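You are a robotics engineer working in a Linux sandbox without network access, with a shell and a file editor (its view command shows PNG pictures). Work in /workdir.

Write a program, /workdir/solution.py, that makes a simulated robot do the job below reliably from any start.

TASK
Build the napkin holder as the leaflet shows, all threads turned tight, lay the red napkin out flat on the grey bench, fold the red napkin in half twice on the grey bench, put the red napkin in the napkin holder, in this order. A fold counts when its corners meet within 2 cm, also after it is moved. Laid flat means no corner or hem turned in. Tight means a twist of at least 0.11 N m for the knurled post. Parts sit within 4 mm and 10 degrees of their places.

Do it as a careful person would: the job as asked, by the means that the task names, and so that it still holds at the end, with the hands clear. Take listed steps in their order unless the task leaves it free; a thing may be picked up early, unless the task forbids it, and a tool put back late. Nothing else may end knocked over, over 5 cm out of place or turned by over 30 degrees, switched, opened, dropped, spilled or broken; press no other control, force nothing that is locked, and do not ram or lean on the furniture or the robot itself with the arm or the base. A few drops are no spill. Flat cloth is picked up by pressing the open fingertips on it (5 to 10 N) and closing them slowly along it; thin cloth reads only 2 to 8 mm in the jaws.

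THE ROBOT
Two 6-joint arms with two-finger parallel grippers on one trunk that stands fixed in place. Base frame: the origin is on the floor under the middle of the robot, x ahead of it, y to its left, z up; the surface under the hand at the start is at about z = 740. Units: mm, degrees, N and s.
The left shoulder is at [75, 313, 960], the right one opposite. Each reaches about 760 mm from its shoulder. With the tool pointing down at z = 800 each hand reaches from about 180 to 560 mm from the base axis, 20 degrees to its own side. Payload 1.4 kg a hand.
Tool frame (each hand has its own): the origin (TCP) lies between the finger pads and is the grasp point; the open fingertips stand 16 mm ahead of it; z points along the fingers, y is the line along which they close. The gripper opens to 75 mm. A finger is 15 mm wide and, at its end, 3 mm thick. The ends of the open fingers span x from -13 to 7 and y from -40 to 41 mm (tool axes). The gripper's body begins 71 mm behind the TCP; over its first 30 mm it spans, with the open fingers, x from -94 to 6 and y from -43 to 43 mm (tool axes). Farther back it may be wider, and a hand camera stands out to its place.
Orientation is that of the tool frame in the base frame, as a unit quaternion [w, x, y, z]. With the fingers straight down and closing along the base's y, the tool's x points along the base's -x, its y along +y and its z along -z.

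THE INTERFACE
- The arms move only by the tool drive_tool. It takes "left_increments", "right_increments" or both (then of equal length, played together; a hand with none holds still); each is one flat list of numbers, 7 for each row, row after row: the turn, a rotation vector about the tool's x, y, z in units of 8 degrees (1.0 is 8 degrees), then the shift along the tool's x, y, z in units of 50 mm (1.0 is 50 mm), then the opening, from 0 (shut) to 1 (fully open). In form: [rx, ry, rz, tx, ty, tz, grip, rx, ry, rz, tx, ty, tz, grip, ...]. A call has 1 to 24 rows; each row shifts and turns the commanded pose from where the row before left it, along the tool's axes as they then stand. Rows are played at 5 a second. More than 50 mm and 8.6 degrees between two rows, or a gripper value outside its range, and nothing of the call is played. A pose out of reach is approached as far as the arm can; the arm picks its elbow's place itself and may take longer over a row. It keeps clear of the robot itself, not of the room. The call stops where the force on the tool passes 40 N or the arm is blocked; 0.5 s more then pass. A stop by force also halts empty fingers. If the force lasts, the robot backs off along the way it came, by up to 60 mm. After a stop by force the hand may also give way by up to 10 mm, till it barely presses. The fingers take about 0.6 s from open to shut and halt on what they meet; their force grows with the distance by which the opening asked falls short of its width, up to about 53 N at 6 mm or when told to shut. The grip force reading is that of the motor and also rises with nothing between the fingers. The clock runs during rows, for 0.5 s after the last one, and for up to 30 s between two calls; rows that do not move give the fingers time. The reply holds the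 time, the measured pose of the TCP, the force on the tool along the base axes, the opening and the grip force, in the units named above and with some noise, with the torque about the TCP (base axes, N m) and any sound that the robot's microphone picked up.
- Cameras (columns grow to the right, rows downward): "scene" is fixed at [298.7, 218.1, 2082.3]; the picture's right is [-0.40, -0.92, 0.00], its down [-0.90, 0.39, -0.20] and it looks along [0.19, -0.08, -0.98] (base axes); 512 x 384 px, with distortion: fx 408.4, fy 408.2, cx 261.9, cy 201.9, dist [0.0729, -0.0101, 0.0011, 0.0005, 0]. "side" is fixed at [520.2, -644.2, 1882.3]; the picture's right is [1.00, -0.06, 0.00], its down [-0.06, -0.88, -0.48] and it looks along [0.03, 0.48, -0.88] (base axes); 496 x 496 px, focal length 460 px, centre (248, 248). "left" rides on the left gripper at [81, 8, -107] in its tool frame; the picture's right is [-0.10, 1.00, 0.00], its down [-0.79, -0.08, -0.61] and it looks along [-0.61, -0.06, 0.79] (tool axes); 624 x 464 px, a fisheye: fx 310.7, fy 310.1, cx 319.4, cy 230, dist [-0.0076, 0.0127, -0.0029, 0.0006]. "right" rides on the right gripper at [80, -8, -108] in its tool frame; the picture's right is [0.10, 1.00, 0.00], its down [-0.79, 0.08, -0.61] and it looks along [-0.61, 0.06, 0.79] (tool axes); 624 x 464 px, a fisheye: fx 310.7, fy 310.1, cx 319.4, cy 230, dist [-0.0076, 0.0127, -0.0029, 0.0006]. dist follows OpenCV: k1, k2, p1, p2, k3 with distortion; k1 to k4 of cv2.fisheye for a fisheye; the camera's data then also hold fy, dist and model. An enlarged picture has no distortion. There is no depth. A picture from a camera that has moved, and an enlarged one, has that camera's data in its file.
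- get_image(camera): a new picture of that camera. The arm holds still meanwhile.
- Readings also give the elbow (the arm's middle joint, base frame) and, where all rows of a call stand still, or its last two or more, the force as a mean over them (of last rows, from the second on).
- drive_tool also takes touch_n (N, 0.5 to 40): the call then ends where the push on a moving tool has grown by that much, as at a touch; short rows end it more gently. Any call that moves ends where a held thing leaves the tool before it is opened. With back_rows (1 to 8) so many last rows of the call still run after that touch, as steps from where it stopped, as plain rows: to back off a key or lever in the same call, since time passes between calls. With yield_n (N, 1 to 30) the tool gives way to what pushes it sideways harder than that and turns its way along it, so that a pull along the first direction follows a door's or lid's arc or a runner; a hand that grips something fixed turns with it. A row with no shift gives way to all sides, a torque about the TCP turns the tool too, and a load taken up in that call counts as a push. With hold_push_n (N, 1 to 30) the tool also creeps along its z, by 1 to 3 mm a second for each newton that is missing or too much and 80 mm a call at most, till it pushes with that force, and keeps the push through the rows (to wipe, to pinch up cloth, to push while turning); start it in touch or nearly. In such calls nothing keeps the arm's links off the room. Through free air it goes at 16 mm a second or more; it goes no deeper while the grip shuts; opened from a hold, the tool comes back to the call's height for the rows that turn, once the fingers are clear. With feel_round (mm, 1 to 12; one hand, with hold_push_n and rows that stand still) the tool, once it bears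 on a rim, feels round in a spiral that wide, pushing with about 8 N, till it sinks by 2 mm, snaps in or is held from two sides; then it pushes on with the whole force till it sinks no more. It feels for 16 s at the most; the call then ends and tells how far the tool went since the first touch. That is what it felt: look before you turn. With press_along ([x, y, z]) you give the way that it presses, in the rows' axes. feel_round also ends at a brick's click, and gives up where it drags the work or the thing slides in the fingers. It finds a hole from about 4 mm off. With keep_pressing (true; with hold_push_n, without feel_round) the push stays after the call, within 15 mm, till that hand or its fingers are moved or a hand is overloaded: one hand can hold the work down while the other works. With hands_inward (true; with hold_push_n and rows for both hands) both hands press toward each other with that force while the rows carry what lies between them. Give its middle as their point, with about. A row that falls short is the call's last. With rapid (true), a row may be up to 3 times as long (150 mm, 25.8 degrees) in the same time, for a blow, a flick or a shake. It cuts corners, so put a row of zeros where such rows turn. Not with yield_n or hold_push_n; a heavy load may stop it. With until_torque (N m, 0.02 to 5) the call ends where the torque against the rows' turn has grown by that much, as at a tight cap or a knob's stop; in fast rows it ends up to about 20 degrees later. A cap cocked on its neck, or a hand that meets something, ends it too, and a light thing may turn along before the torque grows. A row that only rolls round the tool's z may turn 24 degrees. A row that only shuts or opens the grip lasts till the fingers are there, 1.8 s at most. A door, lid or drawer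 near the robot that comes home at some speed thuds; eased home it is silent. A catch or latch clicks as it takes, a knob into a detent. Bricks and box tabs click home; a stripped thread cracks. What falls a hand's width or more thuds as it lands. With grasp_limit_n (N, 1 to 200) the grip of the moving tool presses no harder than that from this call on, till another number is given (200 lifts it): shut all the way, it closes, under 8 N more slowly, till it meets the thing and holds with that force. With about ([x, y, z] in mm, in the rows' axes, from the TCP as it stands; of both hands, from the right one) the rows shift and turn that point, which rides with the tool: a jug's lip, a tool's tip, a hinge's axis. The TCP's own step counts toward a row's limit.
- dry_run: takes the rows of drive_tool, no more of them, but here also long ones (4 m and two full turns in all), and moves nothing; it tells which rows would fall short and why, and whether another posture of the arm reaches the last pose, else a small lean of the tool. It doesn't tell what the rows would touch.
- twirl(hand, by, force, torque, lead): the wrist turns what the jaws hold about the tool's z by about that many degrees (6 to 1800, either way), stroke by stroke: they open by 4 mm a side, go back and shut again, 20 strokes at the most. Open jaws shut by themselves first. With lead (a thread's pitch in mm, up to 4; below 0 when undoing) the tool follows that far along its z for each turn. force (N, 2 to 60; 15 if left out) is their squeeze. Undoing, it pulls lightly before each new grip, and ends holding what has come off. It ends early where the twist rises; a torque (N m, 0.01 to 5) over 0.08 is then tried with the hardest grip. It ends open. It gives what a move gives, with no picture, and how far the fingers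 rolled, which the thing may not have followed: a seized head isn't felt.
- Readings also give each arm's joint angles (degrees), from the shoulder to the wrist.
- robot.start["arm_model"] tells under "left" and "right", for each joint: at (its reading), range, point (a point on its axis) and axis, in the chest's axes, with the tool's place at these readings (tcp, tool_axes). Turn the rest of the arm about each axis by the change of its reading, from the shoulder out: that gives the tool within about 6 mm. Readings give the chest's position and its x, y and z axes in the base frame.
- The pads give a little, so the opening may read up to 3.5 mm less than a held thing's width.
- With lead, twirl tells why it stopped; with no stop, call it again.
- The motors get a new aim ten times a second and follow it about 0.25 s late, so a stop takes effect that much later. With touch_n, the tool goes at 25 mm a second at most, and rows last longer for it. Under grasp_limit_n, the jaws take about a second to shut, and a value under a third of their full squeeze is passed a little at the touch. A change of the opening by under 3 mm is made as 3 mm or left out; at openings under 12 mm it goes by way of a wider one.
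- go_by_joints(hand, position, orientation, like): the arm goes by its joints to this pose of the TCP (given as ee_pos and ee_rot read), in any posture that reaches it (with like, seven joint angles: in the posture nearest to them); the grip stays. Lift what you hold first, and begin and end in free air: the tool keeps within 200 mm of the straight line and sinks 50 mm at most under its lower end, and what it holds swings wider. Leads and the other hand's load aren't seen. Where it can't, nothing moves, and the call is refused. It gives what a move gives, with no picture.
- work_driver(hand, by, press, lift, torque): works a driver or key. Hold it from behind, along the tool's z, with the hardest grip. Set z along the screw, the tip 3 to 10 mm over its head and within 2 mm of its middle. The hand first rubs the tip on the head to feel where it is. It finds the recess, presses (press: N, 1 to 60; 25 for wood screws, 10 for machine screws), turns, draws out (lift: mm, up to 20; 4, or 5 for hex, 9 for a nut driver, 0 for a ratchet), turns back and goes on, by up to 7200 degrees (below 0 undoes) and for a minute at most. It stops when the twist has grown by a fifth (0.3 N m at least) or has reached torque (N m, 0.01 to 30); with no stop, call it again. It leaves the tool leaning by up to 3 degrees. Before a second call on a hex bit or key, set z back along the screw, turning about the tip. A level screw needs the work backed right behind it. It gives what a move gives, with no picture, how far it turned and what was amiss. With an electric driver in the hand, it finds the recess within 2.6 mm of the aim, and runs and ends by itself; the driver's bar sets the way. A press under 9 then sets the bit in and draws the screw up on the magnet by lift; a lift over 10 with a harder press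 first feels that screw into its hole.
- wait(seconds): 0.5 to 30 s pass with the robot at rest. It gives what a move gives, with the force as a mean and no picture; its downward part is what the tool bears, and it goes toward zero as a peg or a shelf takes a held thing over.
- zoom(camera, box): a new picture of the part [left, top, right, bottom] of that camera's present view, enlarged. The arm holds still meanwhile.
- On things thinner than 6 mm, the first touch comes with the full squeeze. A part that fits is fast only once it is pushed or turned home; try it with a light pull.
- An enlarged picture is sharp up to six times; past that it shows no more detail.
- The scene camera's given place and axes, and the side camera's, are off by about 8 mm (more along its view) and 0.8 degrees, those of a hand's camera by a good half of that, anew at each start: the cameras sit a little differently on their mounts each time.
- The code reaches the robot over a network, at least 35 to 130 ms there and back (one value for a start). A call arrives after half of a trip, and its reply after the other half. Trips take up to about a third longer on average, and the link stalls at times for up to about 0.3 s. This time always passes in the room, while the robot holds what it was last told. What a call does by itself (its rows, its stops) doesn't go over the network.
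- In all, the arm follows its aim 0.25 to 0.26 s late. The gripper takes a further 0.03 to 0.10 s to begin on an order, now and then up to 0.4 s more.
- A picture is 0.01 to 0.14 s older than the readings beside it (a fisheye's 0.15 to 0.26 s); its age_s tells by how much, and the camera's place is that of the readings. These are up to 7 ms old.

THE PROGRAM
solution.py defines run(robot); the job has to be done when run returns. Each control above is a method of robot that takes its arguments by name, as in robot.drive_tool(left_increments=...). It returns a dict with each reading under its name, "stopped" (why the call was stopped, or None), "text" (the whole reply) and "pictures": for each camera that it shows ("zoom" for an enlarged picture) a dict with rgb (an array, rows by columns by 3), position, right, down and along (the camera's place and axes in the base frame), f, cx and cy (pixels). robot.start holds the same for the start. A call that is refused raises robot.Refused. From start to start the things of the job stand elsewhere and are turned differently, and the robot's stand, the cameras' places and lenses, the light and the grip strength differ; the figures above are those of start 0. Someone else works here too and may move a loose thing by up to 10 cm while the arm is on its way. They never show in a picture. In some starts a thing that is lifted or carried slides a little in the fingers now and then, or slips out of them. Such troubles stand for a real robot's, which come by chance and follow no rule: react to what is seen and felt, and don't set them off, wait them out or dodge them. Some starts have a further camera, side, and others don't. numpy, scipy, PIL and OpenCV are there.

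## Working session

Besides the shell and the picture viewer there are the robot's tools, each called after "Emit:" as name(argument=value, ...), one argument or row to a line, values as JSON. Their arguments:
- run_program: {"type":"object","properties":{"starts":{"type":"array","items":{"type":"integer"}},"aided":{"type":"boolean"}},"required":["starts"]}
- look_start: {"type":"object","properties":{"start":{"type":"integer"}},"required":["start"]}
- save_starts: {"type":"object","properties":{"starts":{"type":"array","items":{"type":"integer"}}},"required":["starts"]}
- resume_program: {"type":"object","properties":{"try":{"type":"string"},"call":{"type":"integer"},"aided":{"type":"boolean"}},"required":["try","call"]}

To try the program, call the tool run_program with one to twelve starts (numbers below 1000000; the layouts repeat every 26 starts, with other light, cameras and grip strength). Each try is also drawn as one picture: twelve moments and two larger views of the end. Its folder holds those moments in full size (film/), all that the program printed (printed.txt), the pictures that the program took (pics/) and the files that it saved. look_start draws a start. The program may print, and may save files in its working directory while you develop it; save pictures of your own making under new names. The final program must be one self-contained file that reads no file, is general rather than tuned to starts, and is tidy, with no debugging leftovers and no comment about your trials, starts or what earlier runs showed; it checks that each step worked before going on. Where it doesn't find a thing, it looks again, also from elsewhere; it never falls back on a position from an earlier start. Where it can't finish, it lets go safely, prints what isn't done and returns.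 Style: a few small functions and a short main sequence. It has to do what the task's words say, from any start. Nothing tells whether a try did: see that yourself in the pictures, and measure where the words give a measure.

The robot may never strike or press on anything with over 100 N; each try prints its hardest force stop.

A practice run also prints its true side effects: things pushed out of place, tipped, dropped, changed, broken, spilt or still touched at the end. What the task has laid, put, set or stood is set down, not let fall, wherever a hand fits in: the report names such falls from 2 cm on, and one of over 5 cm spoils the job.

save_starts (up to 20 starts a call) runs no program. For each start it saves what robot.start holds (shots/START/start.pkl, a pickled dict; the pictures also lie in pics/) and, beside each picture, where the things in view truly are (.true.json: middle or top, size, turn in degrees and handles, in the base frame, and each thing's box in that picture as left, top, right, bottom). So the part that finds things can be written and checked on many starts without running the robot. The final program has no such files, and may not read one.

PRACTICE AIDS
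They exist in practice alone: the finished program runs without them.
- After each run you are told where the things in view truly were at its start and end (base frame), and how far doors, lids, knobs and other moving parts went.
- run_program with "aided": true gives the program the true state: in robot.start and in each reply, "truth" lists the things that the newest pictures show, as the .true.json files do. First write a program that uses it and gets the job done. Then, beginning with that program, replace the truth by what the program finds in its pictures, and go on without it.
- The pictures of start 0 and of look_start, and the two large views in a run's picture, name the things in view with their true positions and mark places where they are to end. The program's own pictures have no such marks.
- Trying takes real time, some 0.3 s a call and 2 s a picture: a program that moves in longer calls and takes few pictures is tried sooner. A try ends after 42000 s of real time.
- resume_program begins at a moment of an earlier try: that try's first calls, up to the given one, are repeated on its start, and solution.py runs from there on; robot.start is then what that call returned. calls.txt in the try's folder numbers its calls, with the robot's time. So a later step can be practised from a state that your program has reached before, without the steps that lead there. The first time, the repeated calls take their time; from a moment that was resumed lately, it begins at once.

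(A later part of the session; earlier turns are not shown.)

View /workdir/a.png

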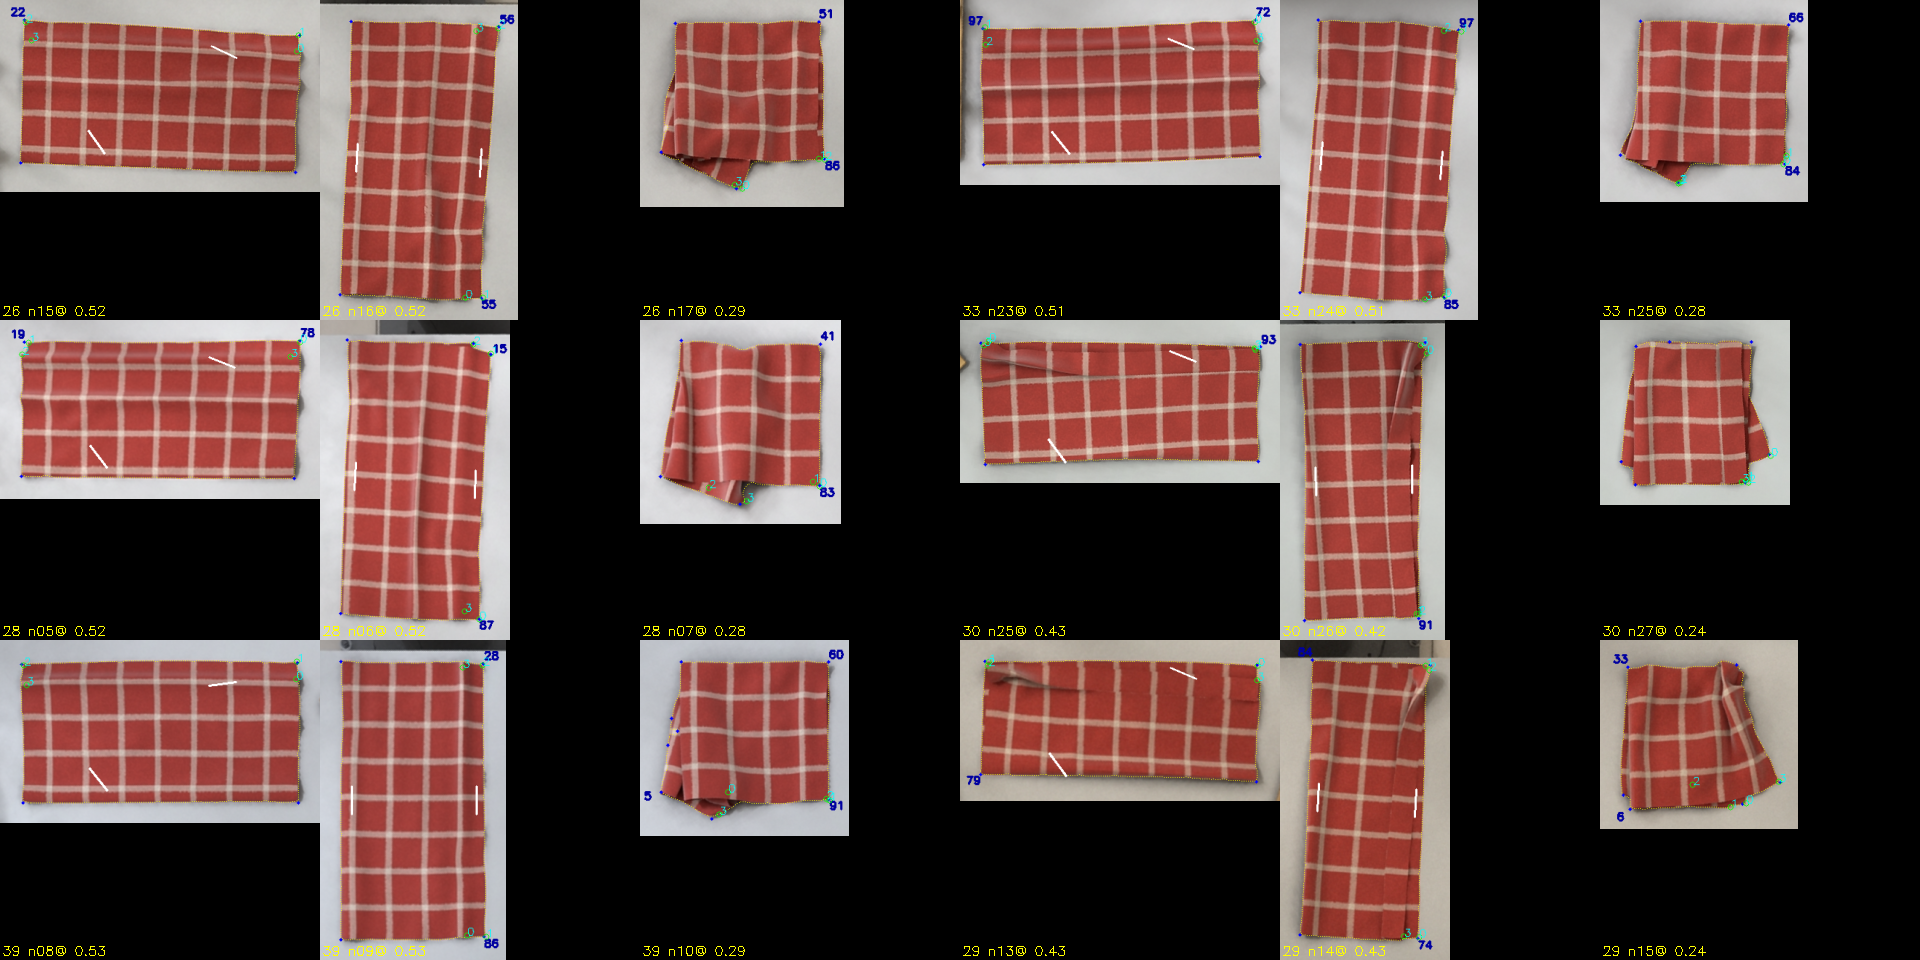

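```bash
cd /workdir && for r in 137* ; do :; done; for d in runs/13[5-9]_* runs/140_*; do echo == $d; grep -v "checkpoint\|seen\|plan\|pinched\|sim " $d/log.txt | cut -c1-170; done; cd dev; rm -f ../a.png; ../py pick.py 141 4 450 26/n14swing 26/n15 33/n22swing 33/n23 30/n24swing 30/n25 31/n12swing 31/n13
```

```text
== runs/135_start3
f1 369 530 x -28  -27  341  341 y 188 -187 -193  180 z -1  -1   3  -1 11
  hem -22.4 -0.9 35 67
  swing 231 445 x 178  175  -26  -24 y 192 -186 -188  186 z108 112  -1  -1 2.7
  near  14 379 x -17  -18  -26  -25 y 190 -189 -189  186 z 10   8  -1  -1 [[-2.4, 7.5, 0.4], [-3.3, -9.0, -3.5]]
  down   9 379 x -13  -15  -24  -20 y 190 -189 -189  186 z -1  -1  -1  -2 [[-1.0, 183.0, 5.0], [-1.0, -186.0, 9.0]]
   down [2.4, 2.4]
 laid  17 376 x -37  -30  -30  -20 y 193 -170 -181  195 z -1  -1  -1  -1
   turn -80 [440.  30. 742.] 8.120251100062024 18.010278953161308
Traceback (most recent call last):
  File "solution.py", line 2731, in run
    try: f(_Log(robot))
         ~^^^^^^^^^^^^^
  File "solution.py", line 2895, in run
    chain(room, look(room, 'flat'), '', 1)
    ~~~~~^^^^^^^^^^^^^^^^^^^^^^^^^^^^^^^^^
  File "solution.py", line 2883, in chain
  File "solution.py", line 2877, in go
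    tag[0] = name; require(d.grips, 'no grips ' + name); mark(c, d); say(name, state(room, d.start, False), round(d.cost))
                   ~~~~~~~^^^^^^^^^^^^^^^^^^^^^^^^^^^^^
  File "solution.py", line 31, in require
    raise Mishap(otherwise)
<run_path>.Mishap: no grips f2

EXC Mishap('no grips f2') ['run:2895', 'chain:2883', 'go:2877', 'require:31']
== runs/136_start3
f1 369 530 x -28  -27  341  341 y 188 -187 -193  180 z -1  -1   3  -1 11
  hem -59.7 -9.1 53 67
  swing 231 443 x 145  128  -60  -60 y 190 -184 -188  186 z105 107  -1  -1 -10.1
  down  41 382 x -17  -15  -55  -58 y 191 -187 -190  187 z -1  -1  -1  -1 [[-3.0, 184.0, 4.0], [0.0, -182.0, 5.0]]
   down [2.4, 1.7]
  open  40 381 x -53  -46  -81  -92 y 192 -187 -188  184 z -1  -1  -1  -1 [[-17.0, 184.0, 2.0], [-9.0, -183.0, 3.0]]
 laid  38 380 x -55  -44  -80  -92 y 191 -186 -188  183 z  0   0  -1  -1
== runs/137_start3
f1 369 530 x -28  -27  341  341 y 188 -187 -193  180 z -1  -1   3  -1 11
  hem -58.4 -1.0 54 67
  swing 223 438 x 133  135  -59  -60 y 190 -187 -189  186 z104 109  -1  -1 2.5
  down  57 383 x  -9   -6  -59  -60 y 190 -188 -189  186 z 22  20  -1  -1 [[-0.0, 184.0, 34.0], [3.0, -183.0, 36.0]]
   down [2.0, 2.0]
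 laid  55 378 x -15   -5  -60  -60 y 187 -187 -189  186 z  0   1  -1  -1
== runs/138_start2
f1 368 525 x -25  -28  340  341 y 192 -186 -185  184 z -1  -1  -1  -1 10
  hem -87.3 4.1 58 67
  swing 240 445 x 151  163  -60  -59 y 188 -186 -178  189 z 99  88  -1  -1 10.5
  down  58 378 x  -5   -7  -59  -59 y 195 -183 -178  190 z 19  15  -1  -1 [[-1.0, 187.0, 33.0], [4.0, -180.0, 34.0]]
   down [1.8, 2.1]
 laid  57 375 x -12   -2  -60  -59 y 194 -180 -178  189 z  0   0  -1  -1
== runs/139_start3
f1 369 530 x -28  -27  341  341 y 188 -187 -193  180 z -1  -1   3  -1 11
  hem -22.1 -1.9 53 67
  swing 228 440 x 170  171  -23  -24 y 192 -184 -188  186 z106 118  -1  -1 -1.2
  down  19 378 x -13  -10  -29  -26 y 191 -187 -186  185 z -1  -1  -1  -1 [[-2.0, 185.0, 8.0], [3.0, -182.0, 10.0]]
   down [1.7, 1.7]
 laid  21 376 x -12   -7  -28  -26 y 189 -186 -187  186 z  0   3  -1  -1
== runs/140_start2
f1 368 525 x -25  -28  340  341 y 192 -186 -185  184 z -1  -1  -1  -1 10
  hem -51.1 -0.9 56 67
  swing 232 441 x 183  190  -22  -22 y 191 -186 -178  189 z 99  92  -1  -1 5.1
  down  21 378 x -11  -12  -21  -30 y 198 -180 -179  188 z -1   0  -2  -1 [[-5.0, 188.0, 5.0], [2.0, -177.0, 8.0]]
   down [1.8, 1.8]
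 laid  22 378 x  -1   -3  -13  -22 y 195 -181 -183  189 z  0   3  -1  -1
```

View /workdir/a.png

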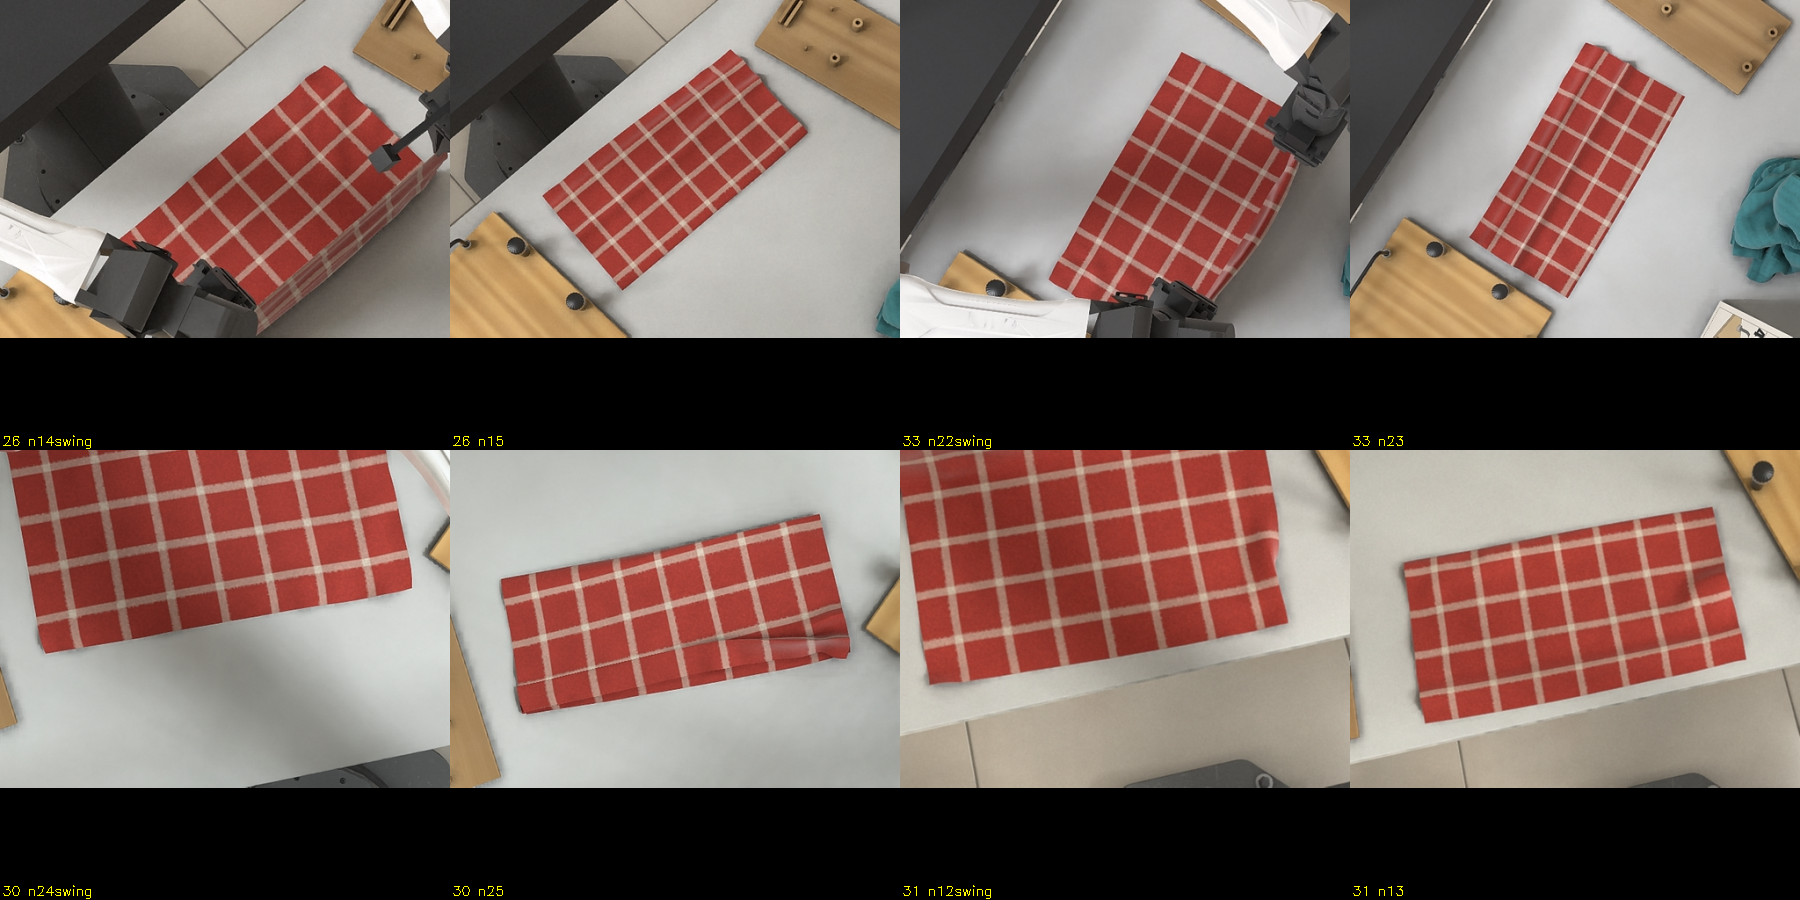

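```bash
cd /workdir && for d in runs/126_* runs/12[0-5]_*; do echo "== $d $(tail -1 $d/printed.txt | cut -c1-150)"; grep "f1.* laid\|^ laid" $d/log.txt | head -3 | cut -c1-120; done
```

```text
== runs/126_start0 23 r 36 r 29 r 51 r 65 N 91 S 97 S 96 N 96 S 99 S 98 N 96 S 97 S 99 N 95 S 100 S 98 N 97 S 100 S 99 N 97 S 99 S 99 N 95 S 97 S 97 N 93 S 95 S 96 N 93 
== runs/126_start11 EXC ValueError('cannot convert float NaN to integer') ['run:2726', 'run:2866', 'mark:2780']
ST f1_5 laid 383 x 174  165  140  152 y-177 -171  204  196 z -1   0   2  -1
== runs/126_start13 28 r 56 N 97 S 98 FLAT [a pinch did not ] 86 N 95 S 98 S 98 N 99 FLAT [a pinch did not ] 82 N 95 S 96 S 96 N 96 FLAT f1[19, 25] t[18, 25] [a pinch did
ST f1_13 laid 384 x 169  156  139  154 y 189 -187 -193  178 z -1  -1  16   0
== runs/126_start16 32 r 35 r 35 r 59 r 75 N 96 S 98 S 99 N 98 S 99 S 99 N 98 S 99 S 100 FLAT [a pinch did not ] 88 N 97 S 100 S 99 N 99 S 100 S 100 N 96 S 98 S 99
== runs/126_start19 26 r 29 r 35 r 27 r 35 r 39 r [no free way for ] 39 r 28 r 26 r 28 r 33 r 25 r 29
== runs/126_start2 24 r 70 N 97 FLAT f1[24, 54] 54 r 33 r 47 r 26 r 28 r 27 r 31 r 32 r 67
ST f1_2 laid 386 x 176  166  149  123 y 191 -184 -167  200 z -1  -1   1   0
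== runs/126_start21 30 r 59 r 75 N 95 S 95 S 95 N 95 S 96 S 96 N 96 FLAT [no grips f1_9] 96 FLAT [no grips f1_10] 96 FLAT [no grips f1_11] 96 FLAT [no grips f1_12] 96 FLA
== runs/126_start24 22 r 38 r 47 r 55 r 52 r 66 r 74 N 97 S 97 FLAT [a pinch did not ] 91 N 97 FLAT [a pinch did not ] 89 N 98 FLAT f1[17, 19] t[18, 19] f2:27 A[a pinch d
ST f1_12 laid 380 x 173  169  150  157 y 195 -182 -184  190 z -1  -1   2   0
== runs/126_start3 24 r 38 r 46 r 48 r 45 r 57 r 67 N 98 S 98 FLAT [a pinch did not ] 84 N 91 S 95 S 95 N 92 S 95 S 96 r 77 N 84 S 87 S 87
== runs/126_start5 26 r 71 N 93 S 95 S 97 N 98 FLAT f1[22, 43] 52 r 34 r 35 r 32 r 26 r* 32 r 27 r* 35 r 45 r 48
ST f1_5 laid 388 x 190  156  135  148 y 179 -198 -205  169 z -1  -1  -1   0
== runs/126_start6 24 r 35 r 26 r 40 r 25 r 19 r 25 r 25 r 40
== runs/126_start9 30 r 48 N 87 S 90 S 90 r 76 N 89 S 92 S 93 r 74 N 86 S 89 S 92 r 76 N 95 S 95 FLAT f1[32, 34] t[33, 35] f2:34 A39 B41 28
ST f1_15 laid 376 x 151  163  195  183 y 189 -182 -181  193 z  3   9  -1  -1
== runs/120_start3 EXC IndexError('list index out of range') ['run:2625', 'run:2786', 'neck_play:2740', 'mark:2678']
== runs/121_start3 EXC IndexError('list index out of range') ['run:2625', 'run:2786', 'neck_play:2740', 'mark:2678']
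== runs/122_start3  laid  47 x 174  172  173  129 y  72   72   78   86 z  1   0  -1   1 [18.4, 18.0]
 laid 381 x 175  166  157  157 y 193  184  188  189 z -1  -1   3   0 [18.0, 18.4]
 laid  12 x 172  169  161  166 y  88   86   84   84 z  1   0  -1   2 [17.7, 18.4]
 laid  32 x 171  168  168  141 y  69   77   71   80 z  1   0  -1   1 [17.7, 18.4]
== runs/123_start3  laid  21 x 178  175  176  165 y  73   84   78   66 z  1  -1  -1   2 [25.8, 25.8]
 laid  17 x 182  179  173  177 y  69   79   76   62 z  1   0  -1   2 [26.2, 25.8]
 laid  21 x 178  175  176  165 y  73   84   78   66 z  1  -1  -1   2 [25.8, 25.8]
== runs/124_start3  laid  11 x 189  185  178  185 y  89   93   90   84 z  0   0  -1   2 [25.5, 26.2]
 laid  11 x 192  189  181  188 y  85   89   86   81 z  0   0  -1   1 [25.8, 26.2]
 laid  11 x 189  185  178  185 y  89   93   90   84 z  0   0  -1   2 [25.5, 26.2]
== runs/125_start3  shut  10 x 183  182  174  178 y  77   81   80   72 z  0   0  -1   1 [2.4, 0.0]
13-- dev/util.py: offline helpers (calls(run), handviews, draw(sights), refine_shape, shot(i), truth(i), loadpic)
14:- (ctx2) survey works on robot (frame consistent up to common shift ~10mm). A row that falls short ("out of reach" in text, stopped=None) RESETS the command -> must resync. Holder & board slide easily when bumped. Plate has text on both faces. Stud chamfered tip; post has bore at foot.
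15-- dev: checkpoint(room,name,extra)/restore(robot,run,n), keep(view,name) in devtail; kept(run,name), loadck in util; dev/when.py RUN (when things moved), dev/show.py RUN n.., dev/drift.py RUN
16-- Arm stiffness ~0.55 N/mm: after hold_push the command stays ~18mm deeper than reading (resync in free air). Cloth contact makes sim ~5x slower than real. Jaw steps <3mm at <12mm go via wider opening (avoid). Both fingertips must be on cloth.
17-- Cloth: L~360, pattern period 50; fairly stiff; one-point hang rolls into cone & hides corners. Held cloth reads 0.6-0.8mm, empty 0.0. Finger's wide rear (-x) catches other folds. dev/vc.py cols scale RUN name.. draws cloth pics (saved by see(room,name)). surveyed(robot) caches calibration in cache/.
18-- (ctx3) Pinch across the diagonal, opening 60, 12 N, 6mm steps worked on fresh flat corner. Lay direction must equal outward direction of held hem (else hem flops back on top). Idea: fold by draping (pinch at mid-hems, ridge = fold line).
19-- (crease memory NOT shown; run 024: the side hem curls back from a deep diagonal pinch, and gets tucked on landing). No-flip lay gave 0.90 (ckpt 019_start2 call 123: corner 3 tucked under, ridges at 0,1).
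20-- Pressed fingertip drags all layers together (mu_cc > mu_ct); finger lags command ~20mm when dragging at 8N. hold_push needs preload (nudge deeper) - it builds slowly.
--
--
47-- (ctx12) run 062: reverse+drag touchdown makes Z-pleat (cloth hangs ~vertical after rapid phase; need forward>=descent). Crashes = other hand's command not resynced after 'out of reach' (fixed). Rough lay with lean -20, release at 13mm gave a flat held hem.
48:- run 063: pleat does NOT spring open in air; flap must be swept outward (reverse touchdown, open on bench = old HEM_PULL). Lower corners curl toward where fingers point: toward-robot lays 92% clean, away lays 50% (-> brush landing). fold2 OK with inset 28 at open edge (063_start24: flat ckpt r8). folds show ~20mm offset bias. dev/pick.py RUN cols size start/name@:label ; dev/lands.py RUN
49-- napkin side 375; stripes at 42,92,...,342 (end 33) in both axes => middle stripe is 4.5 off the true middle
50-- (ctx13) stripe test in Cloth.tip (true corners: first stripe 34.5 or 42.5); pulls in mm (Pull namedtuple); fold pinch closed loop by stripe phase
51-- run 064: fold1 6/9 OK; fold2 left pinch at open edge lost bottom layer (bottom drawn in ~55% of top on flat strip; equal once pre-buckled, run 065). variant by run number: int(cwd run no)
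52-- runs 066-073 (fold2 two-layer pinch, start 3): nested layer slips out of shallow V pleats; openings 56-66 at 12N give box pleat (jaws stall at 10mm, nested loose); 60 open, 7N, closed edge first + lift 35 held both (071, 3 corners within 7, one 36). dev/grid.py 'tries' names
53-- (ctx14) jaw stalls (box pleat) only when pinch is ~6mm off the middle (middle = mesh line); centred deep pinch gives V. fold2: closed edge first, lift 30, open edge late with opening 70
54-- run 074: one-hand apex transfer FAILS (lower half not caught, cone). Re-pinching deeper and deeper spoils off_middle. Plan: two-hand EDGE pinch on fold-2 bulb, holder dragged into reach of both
--
67-- runs 099/100: jaws creep at 8N for 1-3 s before the full squeeze (wait for force>30). width 1.8 = one layer, 2.3-2.6 = two. 099_start2/123 = hanging with both layers
68:- runs 101/102: edge pinch AT the open corner crumples it (layers shift 10-25, arch stays) -> not for the stack. Idea: all errors are slack -> PIN + WIPE (tests/wipe.py) after each lay. Other ideas: big arch by two pressed fingertips then straddle it; by-faces tracing
69-- run 103: pin+wipe FAILS: pinned finger (15N) does not hold cloth, whole napkin follows the wiper; gaps unchanged
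70-- 090 re-read by LAYER: fold-2 error is nested lag (outer short 10-26), centring is fine (+-4); nested corners stick out -> verifiable from the top
71-- (ctx18) runs 106/107: lag = EMPTY WEDGE (12mm) in any squeezed 2-layer pleat, inherent. lateral gap = 2.5 x relative pinch error (rel<3 -> 6-9). Idea: re-lay/stow by the CLOSED side edges (L-hold) so gravity undoes the lag
72-- runs 108/109: closed-edge hold REJECTED (fold 2 balloons open). 108: napkin carried to the floor after release -> release must be checked
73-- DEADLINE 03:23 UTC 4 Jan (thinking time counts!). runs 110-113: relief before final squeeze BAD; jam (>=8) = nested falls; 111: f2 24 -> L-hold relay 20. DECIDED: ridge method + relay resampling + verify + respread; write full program
74-- stripes are 33.8 from one hem and 41.2 from the other. dev/gapest.py: top-view gap estimate misses hidden tucks of the bottom corner (35% of lays) -> landing lab tests/l1.py
--
81-- run 126: half-cell aim (BRIM 13) snaps to mesh lines (miss +-6), re-pinching makes it worse; aim at the middle gave b=0+-3 in 11/13 (run 090). Wide brim (32) folds/scoops neatly but stays 32.
82:- trying BY-FACES hold at the open edge for fold 2 (draw arch, lower finger under both layers, lean 55): tests/t7.py
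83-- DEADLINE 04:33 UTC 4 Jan
84:- run 131: by-faces hold works mechanically but outer layer still lags 11-12 on both halves -> dropped. Next: fold 1 as "Lap" (hold near hem, lay lower half away, lay held hem back, brim by feedback).
85-## Full flow harness (run 141+): python3 build.py tests/hooks.py tests/full0.py; ./hot.sh hot-patches f,g,h,i+hooks into running tries (rm hot.py after rebuild); `stop` file (start numbers / all); ./st.sh RUN shows stories
```

```bash
cd /workdir && for d in runs/090_*; do echo "${d#*start} $(tail -1 $d/printed.txt | sed 's/\[[0-9]*\. [0-9]*\.\]//g' | cut -c1-330)"; done; for d in runs/12[2-4]_* runs/12[7-9]_* runs/13[0-2]_*; do echo == $d;  cut -c1-130 $d/printed.txt | head -12; done
```

```text
0 EXC Mishap('the right hand cannot reach [503.  -7. 820.]') ['run:2742', 'let_go:2393', 'drive:621', 'rows:543']
11 27 r4 83 N 90 r0 [a pinch did not ] 96 r1 84 N 93 r2 97 N 97 r4 95 N 98 FLAT f1[8, 11] t[7, 12] [a pinch did not ] 47 r0 37 r1 48 r2 49 r4 70 N 90 r0 84 r1 90 N 99 r2 97 r4 86 r0 76
13 EXC IndexError('list index out of range') ['run:2609', 'run:2736', 'cycle:2713', 'mark:2662']
16 32 r0 66 N 96 FLAT f1[22, 26] t[22, 27] f2(-4) 104 30 r1 39 r2 40 r4 67 r0 59 N 97 FLAT f1[2, 3] t[2, 3] f2(-4) 26 s 16 25 r1 19 r2 45 N 69 r4 53 r0 63 r1 62 r2 72 r4 87
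19 26 r4* 36 N 48 r0 22 r1 30 r2 30 r4 35 r0 35 r1 64 r2 86 r4 86 N 91 r0 72 N 94 r1 86 N 94 r2 88 r4 84 N 86 r0 72
2 24 r2 79 N 97 FLAT f1[1, 5] t[1, 4] f2(0) 30 s 54 28 r4 23 r0 48 N 92 r1 86 N 97 FLAT f1[3, 4] t[4, 5] f2(0) 30 s 19 25 r2 24 r4 44 r0 41 r1 47 r2 44 N 48 r4 46
21 30 r1 49 r2 76 r4 71 r0 67 r1 79 r2 82 r4 83 r0 74 r1 57 r2 85 r4 78 r0 53 r1 85 r2 93 r4 77 N 94 N 93 N 87 r0 75 N 95 r1 35 r2 37 r4 60
24 22 r0 [a pinch did not ] 25 r1 56 N 96 FLAT f1[2, 10] t[2, 10] f2(-4) 30 s 154 27 r2 36 r4 44 r0 42 r1 91 r2 38 r4 35 r0 21 r1* 27 r2 46 N [a pinch did not ] 47 r4 46 N 78 r0 55 r1 65 r2 67
3 24 r4 81 N 99 FLAT f1[5, 8] t[6, 8] f2(4) 24 s 27 26 r0 20 r1 49 N 81 N 73 r2 92 N 95 FLAT f1[7, 9] t[6, 9] f2(-4) 17 s 51 27 r4 33 r0 68 N 89 r1 96 N 96
5 EXC Mishap('the left hand cannot reach [520.  59. 870.]') ['run:2742', 'let_go:2393', 'drive:621', 'rows:543']
6 24 r2 34 r4 26 r0 25 r1 36 r2 41 r4 72 N 94 N 92 r0 76 N 96 r1 84 N 89 r2 84 N 96 r4 84 N 92 r0 75 N 91 r1 84 N 92 r2 84 N 85
9 30 r1 62 r2 82 N 93 N 92 N 83 r4 97 FLAT f1[5, 11] t[6, 12] f2(-4) 40 s 43 25 r0 18 r1 29 r2 23 r4 38 r0 34 r1 39 r2 68 r4 81 r0 [a pinch did not ] 80 r1 80
== runs/122_start3
{'p': 12, 'inset': 10, 'leans': (20, 27), 'open': 48, 'press': 9, 'inside': 12, 'lopen': 52}
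f1 530 x-192 -190  178  177 y 192  183  188  185 z -1  -1   3  -1 [54.7, 55.1] 3
 laid 381 x 175  166  157  157 y 193  184  188  189 z -1  -1   3   0 [18.0, 18.4]
a 381 x 191 -186 -189  187 y  89   83   73   71 z -1  -1   3   0 [0.0, 0.0] 17
 shut 347 x 176 -164 -171  174 y  86   89   79   66 z -1  -1   2   0 [1.7, 4.4]
 hang  40 x 257  230  223  263 y  80   80   77   75 z 29  30  34  37 [1.7, 4.1]
 laid  12 x 172  169  161  166 y  88   86   84   84 z  1   0  -1   2 [17.7, 18.4]
b  12 x 185  182  173  178 y  82   80   78   78 z  1   0  -1   2 [17.7, 18.4] 14
 shut  26 x 176  174  165  150 y  80   80   80   84 z  1   0  -1   2 [2.7, 3.1]
 hang  52 x 279  244  232  271 y  42   53   48   47 z 28  21  18  52 [2.7, 2.7]
 laid  32 x 171  168  168  141 y  69   77   71   80 z  1   0  -1   1 [17.7, 18.4]
c  32 x 187  184  184  157 y  69   77   71   80 z  1   0  -1   1 [17.7, 18.4] 11
== runs/123_start3
{'inset': 9, 'leans': (20, 27), 'lopen': 42, 'inside': 12, 'press': 6, 'roll': 0, 'path': [(-10, 40), (15, 15)], 'end': 24}
b  12 x 185  181  173  178 y  82   80   78   78 z  1   0  -1   2 [17.7, 18.4] 13
 push  12 x 185  181  174  179 y  85   82   81   80 z  1   0  -1   2 [14.3, 14.6]
 shut  10 x 186  184  175  182 y  82   81   80   76 z  1   0  -1   2 [2.4, 4.8]
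 hang  39 x 251  238  232  266 y  68   78   75   58 z 12  14  14  21 [2.4, 4.8]
 laid  17 x 182  179  173  177 y  69   79   76   62 z  1   0  -1   2 [26.2, 25.8]
c  17 x 184  180  175  179 y  78   88   85   71 z  1   0  -1   2 [26.2, 25.8] 12
 push  17 x 185  181  177  180 y  79   89   86   72 z  1   0  -1   2 [13.9, 14.3]
 shut  16 x 187  184  180  182 y  80   89   85   73 z  0   0  -1   2 [2.0, 2.0]
 hang  44 x 248  236  226  264 y  74   81   72   69 z 17  18  12  33 [2.0, 2.0]
 laid  21 x 178  175  176  165 y  73   84   78   66 z  1  -1  -1   2 [25.8, 25.8]
== runs/124_start3
{'inset': 9, 'leans': (20, 27), 'lopen': 42, 'inside': 12, 'press': 6, 'roll': 28, 'path': [(-10, 30), (16, 24), (20, 14)], 'end':
b  12 x 185  181  173  178 y  81   80   78   78 z  1   0  -1   2 [17.7, 18.4] 13
 push  12 x 185  181  173  178 y  80   79   78   77 z  1   0  -1   2 [23.5, 26.9]
 shut  10 x 199  196  191  196 y  91   95   92   85 z  0   0  -1   2 [2.7, 1.7]
 hang  44 x 276  248  245  288 y  61   65   63   55 z -1  -1  -1   4 [2.4, 1.7]
 laid  11 x 192  189  181  188 y  85   89   86   81 z  0   0  -1   1 [25.8, 26.2]
c  11 x 184  181  173  180 y  81   85   82   77 z  0   0  -1   1 [25.8, 26.2] 11
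 push  11 x 184  181  173  180 y  81   85   82   77 z  0   0  -1   1 [29.9, 30.3]
 shut  11 x 204  200  193  200 y  82   87   84   77 z  0   0  -1   1 [2.0, 2.0]
 hang  25 x 255  242  237  261 y  74   80   76   69 z  5   7   8  11 [2.0, 2.0]
 laid  11 x 189  185  178  185 y  89   93   90   84 z  0   0  -1   2 [25.5, 26.2]
== runs/127_start3
EXC Mishap('no grips a') ['run:2731', 'run:2879', 'go:2869', 'require:31']
== runs/128_start3
a 382 x 196 -181 -187  190 y -89  -94  -92  -90 z -1  -1   4  -1 [0.0, 0.0] 8
 draw 350 x 179 -166 -171  173 y -85  -92  -91  -85 z -1  -1   4   0 [1.7, 42.2] 1.6 [-1.1  0.1  0. ]
 shut 353 x 180 -166 -172  176 y -84  -92  -91  -83 z -1  -1   3   0 [1.7, 1.7]
 hang 264 x 191  202  214  265 y 138   35  -91 -108 z -1   0  38  61 [1.7, 1.7]
 down 254 x 133  159  153  176 y 149   42 -104  -83 z -1   0  -1  -1 [1.7, 1.7]
 laid 255 x 133  159  152  176 y 150   42 -104  -82 z -1   0  -1  -1 [17.7, 15.6]
== runs/129_start3
A 373 x 192 -176 -181  187 y -92  -98  -97  -93 z -1  -1   4  -1 [0.0, 74.5]
B 370 x 192 -171 -177  187 y -91 -101 -100  -93 z -1  -1   4  -1 [0.0, 73.8]
C 367 x 196 -166 -171  190 y -90 -106 -106  -90 z -1  -1   4   0 [0.0, 55.8]
closed 373 x 198 -169 -174  193 y -69  -92  -91  -69 z -1  -1   4   0 [4.1, 55.8]
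D 355 x 190 -160 -164  185 y -76 -100 -100  -77 z -1  -1   4   0 [2.0, 54.1]
== runs/130_start3
Traceback (most recent call last):
KeyError: 'run'
== runs/131_start3
a 382 x 196 -181 -187  190 y -88  -93  -92  -90 z -1  -1   4  -1 [0.0, 0.0] 8
 draw 365 x 187 -172 -178  181 y -79  -88  -86  -81 z -1  -1   4  -1 [4.1, 57.5] 0.8 [-0.3 -2.   0. ]
 shut 366 x 189 -172 -177  182 y -79  -88  -87  -80 z -1  -1   4  -1 [4.1, 2.0]
 hang  90 x 295  214  207  293 y -96  -97 -102 -110 z 45  46  43  67 [2.0, 2.0]
 down  60 x 183  137  131  166 y -92 -116 -121 -102 z -1  -1  -1  -1 [2.0, 2.0]
 laid  60 x 184  137  131  167 y -92 -116 -121 -101 z -1  -1  -1  -1 [18.0, 16.3]
== runs/132_start3
from 369 530 x -28  -27  341  341 y 188 -187 -193  180 z -1  -1   3  -1 10 [341.  40. 742.]
  swing 225 439 x 234  229   38   39 y 191 -186 -185  191 z111 106  -1  -1 [[241.0, 184.0, 127.0], [236.0, -183.0, 124.0]]
  mid 170 416 x 161  156   37   39 y 194 -184 -185  190 z118 119  -1  -1 [[169.0, 185.0, 134.0], [168.0, -179.0, 136.0]]
  near  30 378 x  10    8   38   38 y 191 -187 -184  190 z -2   0  -1  -1 [[12.0, 183.0, 16.0], [17.0, -181.0, 18.0]]
  down  48 377 x  -7  -10   38   30 y 190 -184 -184  188 z -2  -1  -1  -1 [[7.0, 182.0, 6.0], [5.0, -180.0, 7.0]]
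 laid  78 374 x -53  -36   38   24 y 180 -162 -183  190 z -1  -1  -1  -1 370.4469018936797 355.91428291129256
```

```bash
cd /workdir
./py - <<'EOF'
from sub import sub
H='h_handling.py'
s=open('/workdir/src/'+H).read()
a=s.index('''
    def leave(self):
        steps = ((3, 2, 10)'''); b=s.index('\n\nclass Scoop')
open('/workdir/src/'+H,'w').write(s[:a]+s[b:])
sub(H,'BRIM_AIM = 21.0','BRIM_AIM = 48.0')
sub(H,'''LAP_PULL = Pull([(-105, 372, 0), (-105, 345, 0)], [(23, 300, 0), (130, 208, 0), (180, 130, 0)],
                [(115, 142, 0), (65, 122, 0), (28, 87, -5), (5, 50, -14), (-7, 24, -20), (-4, 10, -20), (0, 4, -20)], 30)''',
'''LAP_PULL = Pull([(-125, 372, 0), (-125, 348, 0)], [(3, 300, 0), (110, 208, 0), (160, 130, 0)],
                [(105, 132, 0), (60, 110, 0), (26, 78, -5), (4, 46, -12), (-7, 24, -15), (-4, 13, -15), (0, 7, -15)], 36)''')
EOF
cat > tests/t9.py <<'EOF'
def state(room, frame, fresh=True):
    if fresh: room.rig.robot.get_image(camera='scene')
    tc = tcs(room); p = carry(inv(frame), tc)
    return f'{pair_gaps(tc)[1]:3d} {pair_gaps(tc)[-1]:3d} x' + ' '.join('%4.0f' % v for v in p[:, 0]) + ' y' + ' '.join('%4.0f' % v for v in p[:, 1]) + ' z' + ' '.join('%3.0f' % v for v in p[:, 2])
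def watch_hang(d): pass
def watch_pinch(rig, name): pass
def watch_down(d):
    room = d.room; z = room.rig.zoom(room.rig.overview(), carry(d.end, box((-110, 200), (-220, 220), (0,)))); z.end = d.end; z.grey = room.grey; z.tc = tcs(room); z.hands = [h.pose for h in room.rig.hands]; keep(z, tag[0] + 'down')
    say('  down', state(room, d.end, False), [carry(inv(d.end), carry(h.pose, FINGERTIPS)).round().tolist() for h in room.rig.hands])
    for h in room.rig.hands: v = h.picture(); v.end = d.end; keep(v, tag[0] + 'down' + h.name)
def go(room, c, d, name):
    tag[0] = name; require(d.grips, 'no grips ' + name); mark(c, d); say(name, state(room, d.start, False), round(d.cost))
    d.play(c); c = look(room, name); say(' laid', state(room, d.end, False)); c.view.end = d.end; keep(c.view, name); return c
def check_first_fold(*a): pass
def chain(room, c, k=''):
    d = plan_first_fold(room, c); c = go(room, c, d, 'f1' + k)
    if pair_gaps(c.tc)[1] > 24: return c
    opened = -d.end[:2, 0]; s = plan_turn(room, c, opened); s.play(c); c = look(room, 't' + k)
    d = plan_second_fold(room, c, s.turned(opened)); c = go(room, c, d, 'f2' + k)
@guard
def run(robot):
    room, _ = restore(robot, f'090_start{start_no()}', {3: 73, 2: 71}[start_no()]); relink(room)
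    for h in room.rig.hands: h.squeeze = 0
    chain(room, look(room, 'flat'))
EOF
python3 build.py tests/cloth_common.py tests/t9.py
```

```text
(no output)
```

Emit:
resume_program(
  try="139_start3",
  call=73,
  aided=true,
)

```text
start 3: the program ran to its end; ended at 181 s after 44 calls; force stops 0; side effects: none; picture: runs/142_start3/film.png
truly, at the start (base frame, mm): napkin holder middle [508.0, -368.0, 752.0], turned 42.0 degrees; name plate middle [340.0, 391.0, 769.0], turned -103.0 degrees; wire rail middle [527.0, 383.0, 778.0], turned -103.0 degrees; knurled post middle [647.0, 407.0, 751.0], turned 43.0 degrees; wire rail middle [510.0, 315.0, 778.0], turned -103.0 degrees; knurled post middle [386.0, 378.0, 760.0], turned -58.0 degrees; red napkin middle [506.0, -6.0, 759.0], its own corners [[539.0, 16.0, 741.0], [593.0, -76.0, 742.0], [491.0, -103.0, 741.0], [377.0, 105.0, 741.0]], 24% lying open; grey bench top [648.0, -20.0, 740.0], turned -90.0 degrees; napkin holder top [508.0, -368.0, 752.0], turned 42.0 degrees; rail board middle [465.0, 361.0, 755.0], turned -103.0 degrees
truly, at the end (base frame, mm): napkin holder middle [508.0, -368.0, 752.0], turned 42.0 degrees; name plate middle [340.0, 391.0, 769.0], turned -103.0 degrees; wire rail middle [527.0, 383.0, 778.0], turned -103.0 degrees; knurled post middle [647.0, 407.0, 751.0], turned 43.0 degrees; wire rail middle [510.0, 315.0, 778.0], turned -103.0 degrees; knurled post middle [386.0, 378.0, 760.0], turned -58.0 degrees; red napkin middle [437.0, 40.0, 742.0], its own corners [[383.0, 227.0, 742.0], [393.0, -143.0, 744.0], [352.0, -149.0, 741.0], [342.0, 222.0, 741.0]], 47% lying open; grey bench top [648.0, -20.0, 740.0], turned -90.0 degrees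; napkin holder top [508.0, -368.0, 752.0], turned 42.0 degrees; rail board middle [465.0, 361.0, 755.0], turned -103.0 degrees
f1 369 530 x -28  -27  341  341 y 188 -187 -193  180 z -1  -1   3  -1 11
  down  43 379 x -11  -10  -52  -54 y 191 -184 -186  184 z -1   0  -1  -1 [[-2.0, 183.0, 10.0], [2.0, -181.0, 12.0]]
 laid  42 377 x -12  -11  -52  -53 y 189 -181 -186  185 z  0   2  -1  -1
```

Emit:
resume_program(
  try="140_start2",
  call=71,
  aided=true,
)

```text
start 2: the program ran to its end; ended at 264 s after 87 calls; force stops 0; side effects: none; picture: runs/143_start2/film.png
truly, at the start (base frame, mm): napkin holder middle [501.0, -301.0, 752.0], turned -152.0 degrees; name plate middle [334.0, 392.0, 769.0], turned -69.0 degrees; wire rail middle [491.0, 491.0, 778.0], turned -69.0 degrees; knurled post middle [388.0, 492.0, 757.0], turned -115.0 degrees; wire rail middle [517.0, 426.0, 778.0], turned -69.0 degrees; knurled post middle [673.0, 387.0, 751.0], turned 4.0 degrees; red napkin middle [492.0, 147.0, 760.0], its own corners [[519.0, 202.0, 741.0], [597.0, 111.0, 741.0], [521.0, 47.0, 741.0], [347.0, 227.0, 741.0]], 24% lying open; grey bench top [648.0, 80.0, 740.0], turned -90.0 degrees; napkin holder top [501.0, -301.0, 752.0], turned -152.0 degrees; rail board middle [453.0, 439.0, 755.0], turned -69.0 degrees
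truly, at the end (base frame, mm): napkin holder middle [501.0, -301.0, 752.0], turned -152.0 degrees; name plate middle [334.0, 392.0, 769.0], turned -69.0 degrees; wire rail middle [491.0, 491.0, 778.0], turned -69.0 degrees; knurled post middle [388.0, 492.0, 757.0], turned -115.0 degrees; wire rail middle [517.0, 426.0, 778.0], turned -69.0 degrees; knurled post middle [673.0, 387.0, 751.0], turned 4.0 degrees; red napkin middle [422.0, 97.0, 745.0], its own corners [[509.0, 184.0, 742.0], [505.0, 138.0, 741.0], [511.0, 176.0, 741.0], [512.0, 182.0, 742.0]], 23% lying open; grey bench top [648.0, 80.0, 740.0], turned -90.0 degrees; napkin holder top [501.0, -301.0, 752.0], turned -152.0 degrees; rail board middle [453.0, 439.0, 755.0], turned -69.0 degrees
f1 368 525 x -25  -28  340  341 y 192 -186 -185  184 z -1  -1  -1  -1 10
  down  28 377 x -13  -14  -42  -41 y 193 -184 -179  191 z -1  -1   0  -1 [[-7.0, 185.0, 9.0], [1.0, -179.0, 10.0]]
 laid  21 371 x -23  -28  -47  -44 y 190 -181 -179  189 z  1   0  -1  -1
f2  21 367 x 184 -182 -182  183 y  64   71   89   85 z  0   0  -1  -1 11
  down   6  46 x 171  167  172  174 y  80   34   72   78 z  0  -1  -1   0 [[-5.0, 70.0, 13.0], [1.0, -70.0, 14.0]]
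 laid   6  46 x 171  167  173  174 y  80   34   72   78 z  0  -1  -1   0
```

```bash
cd /workdir; ls -l --time-style=full-iso runs/14[23]*/flat.png | cut -c30-
```

```text
06 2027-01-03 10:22:19.081857991 +0000 runs/142_start3/flat.png
20 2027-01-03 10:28:30.713873666 +0000 runs/143_start2/flat.png
```

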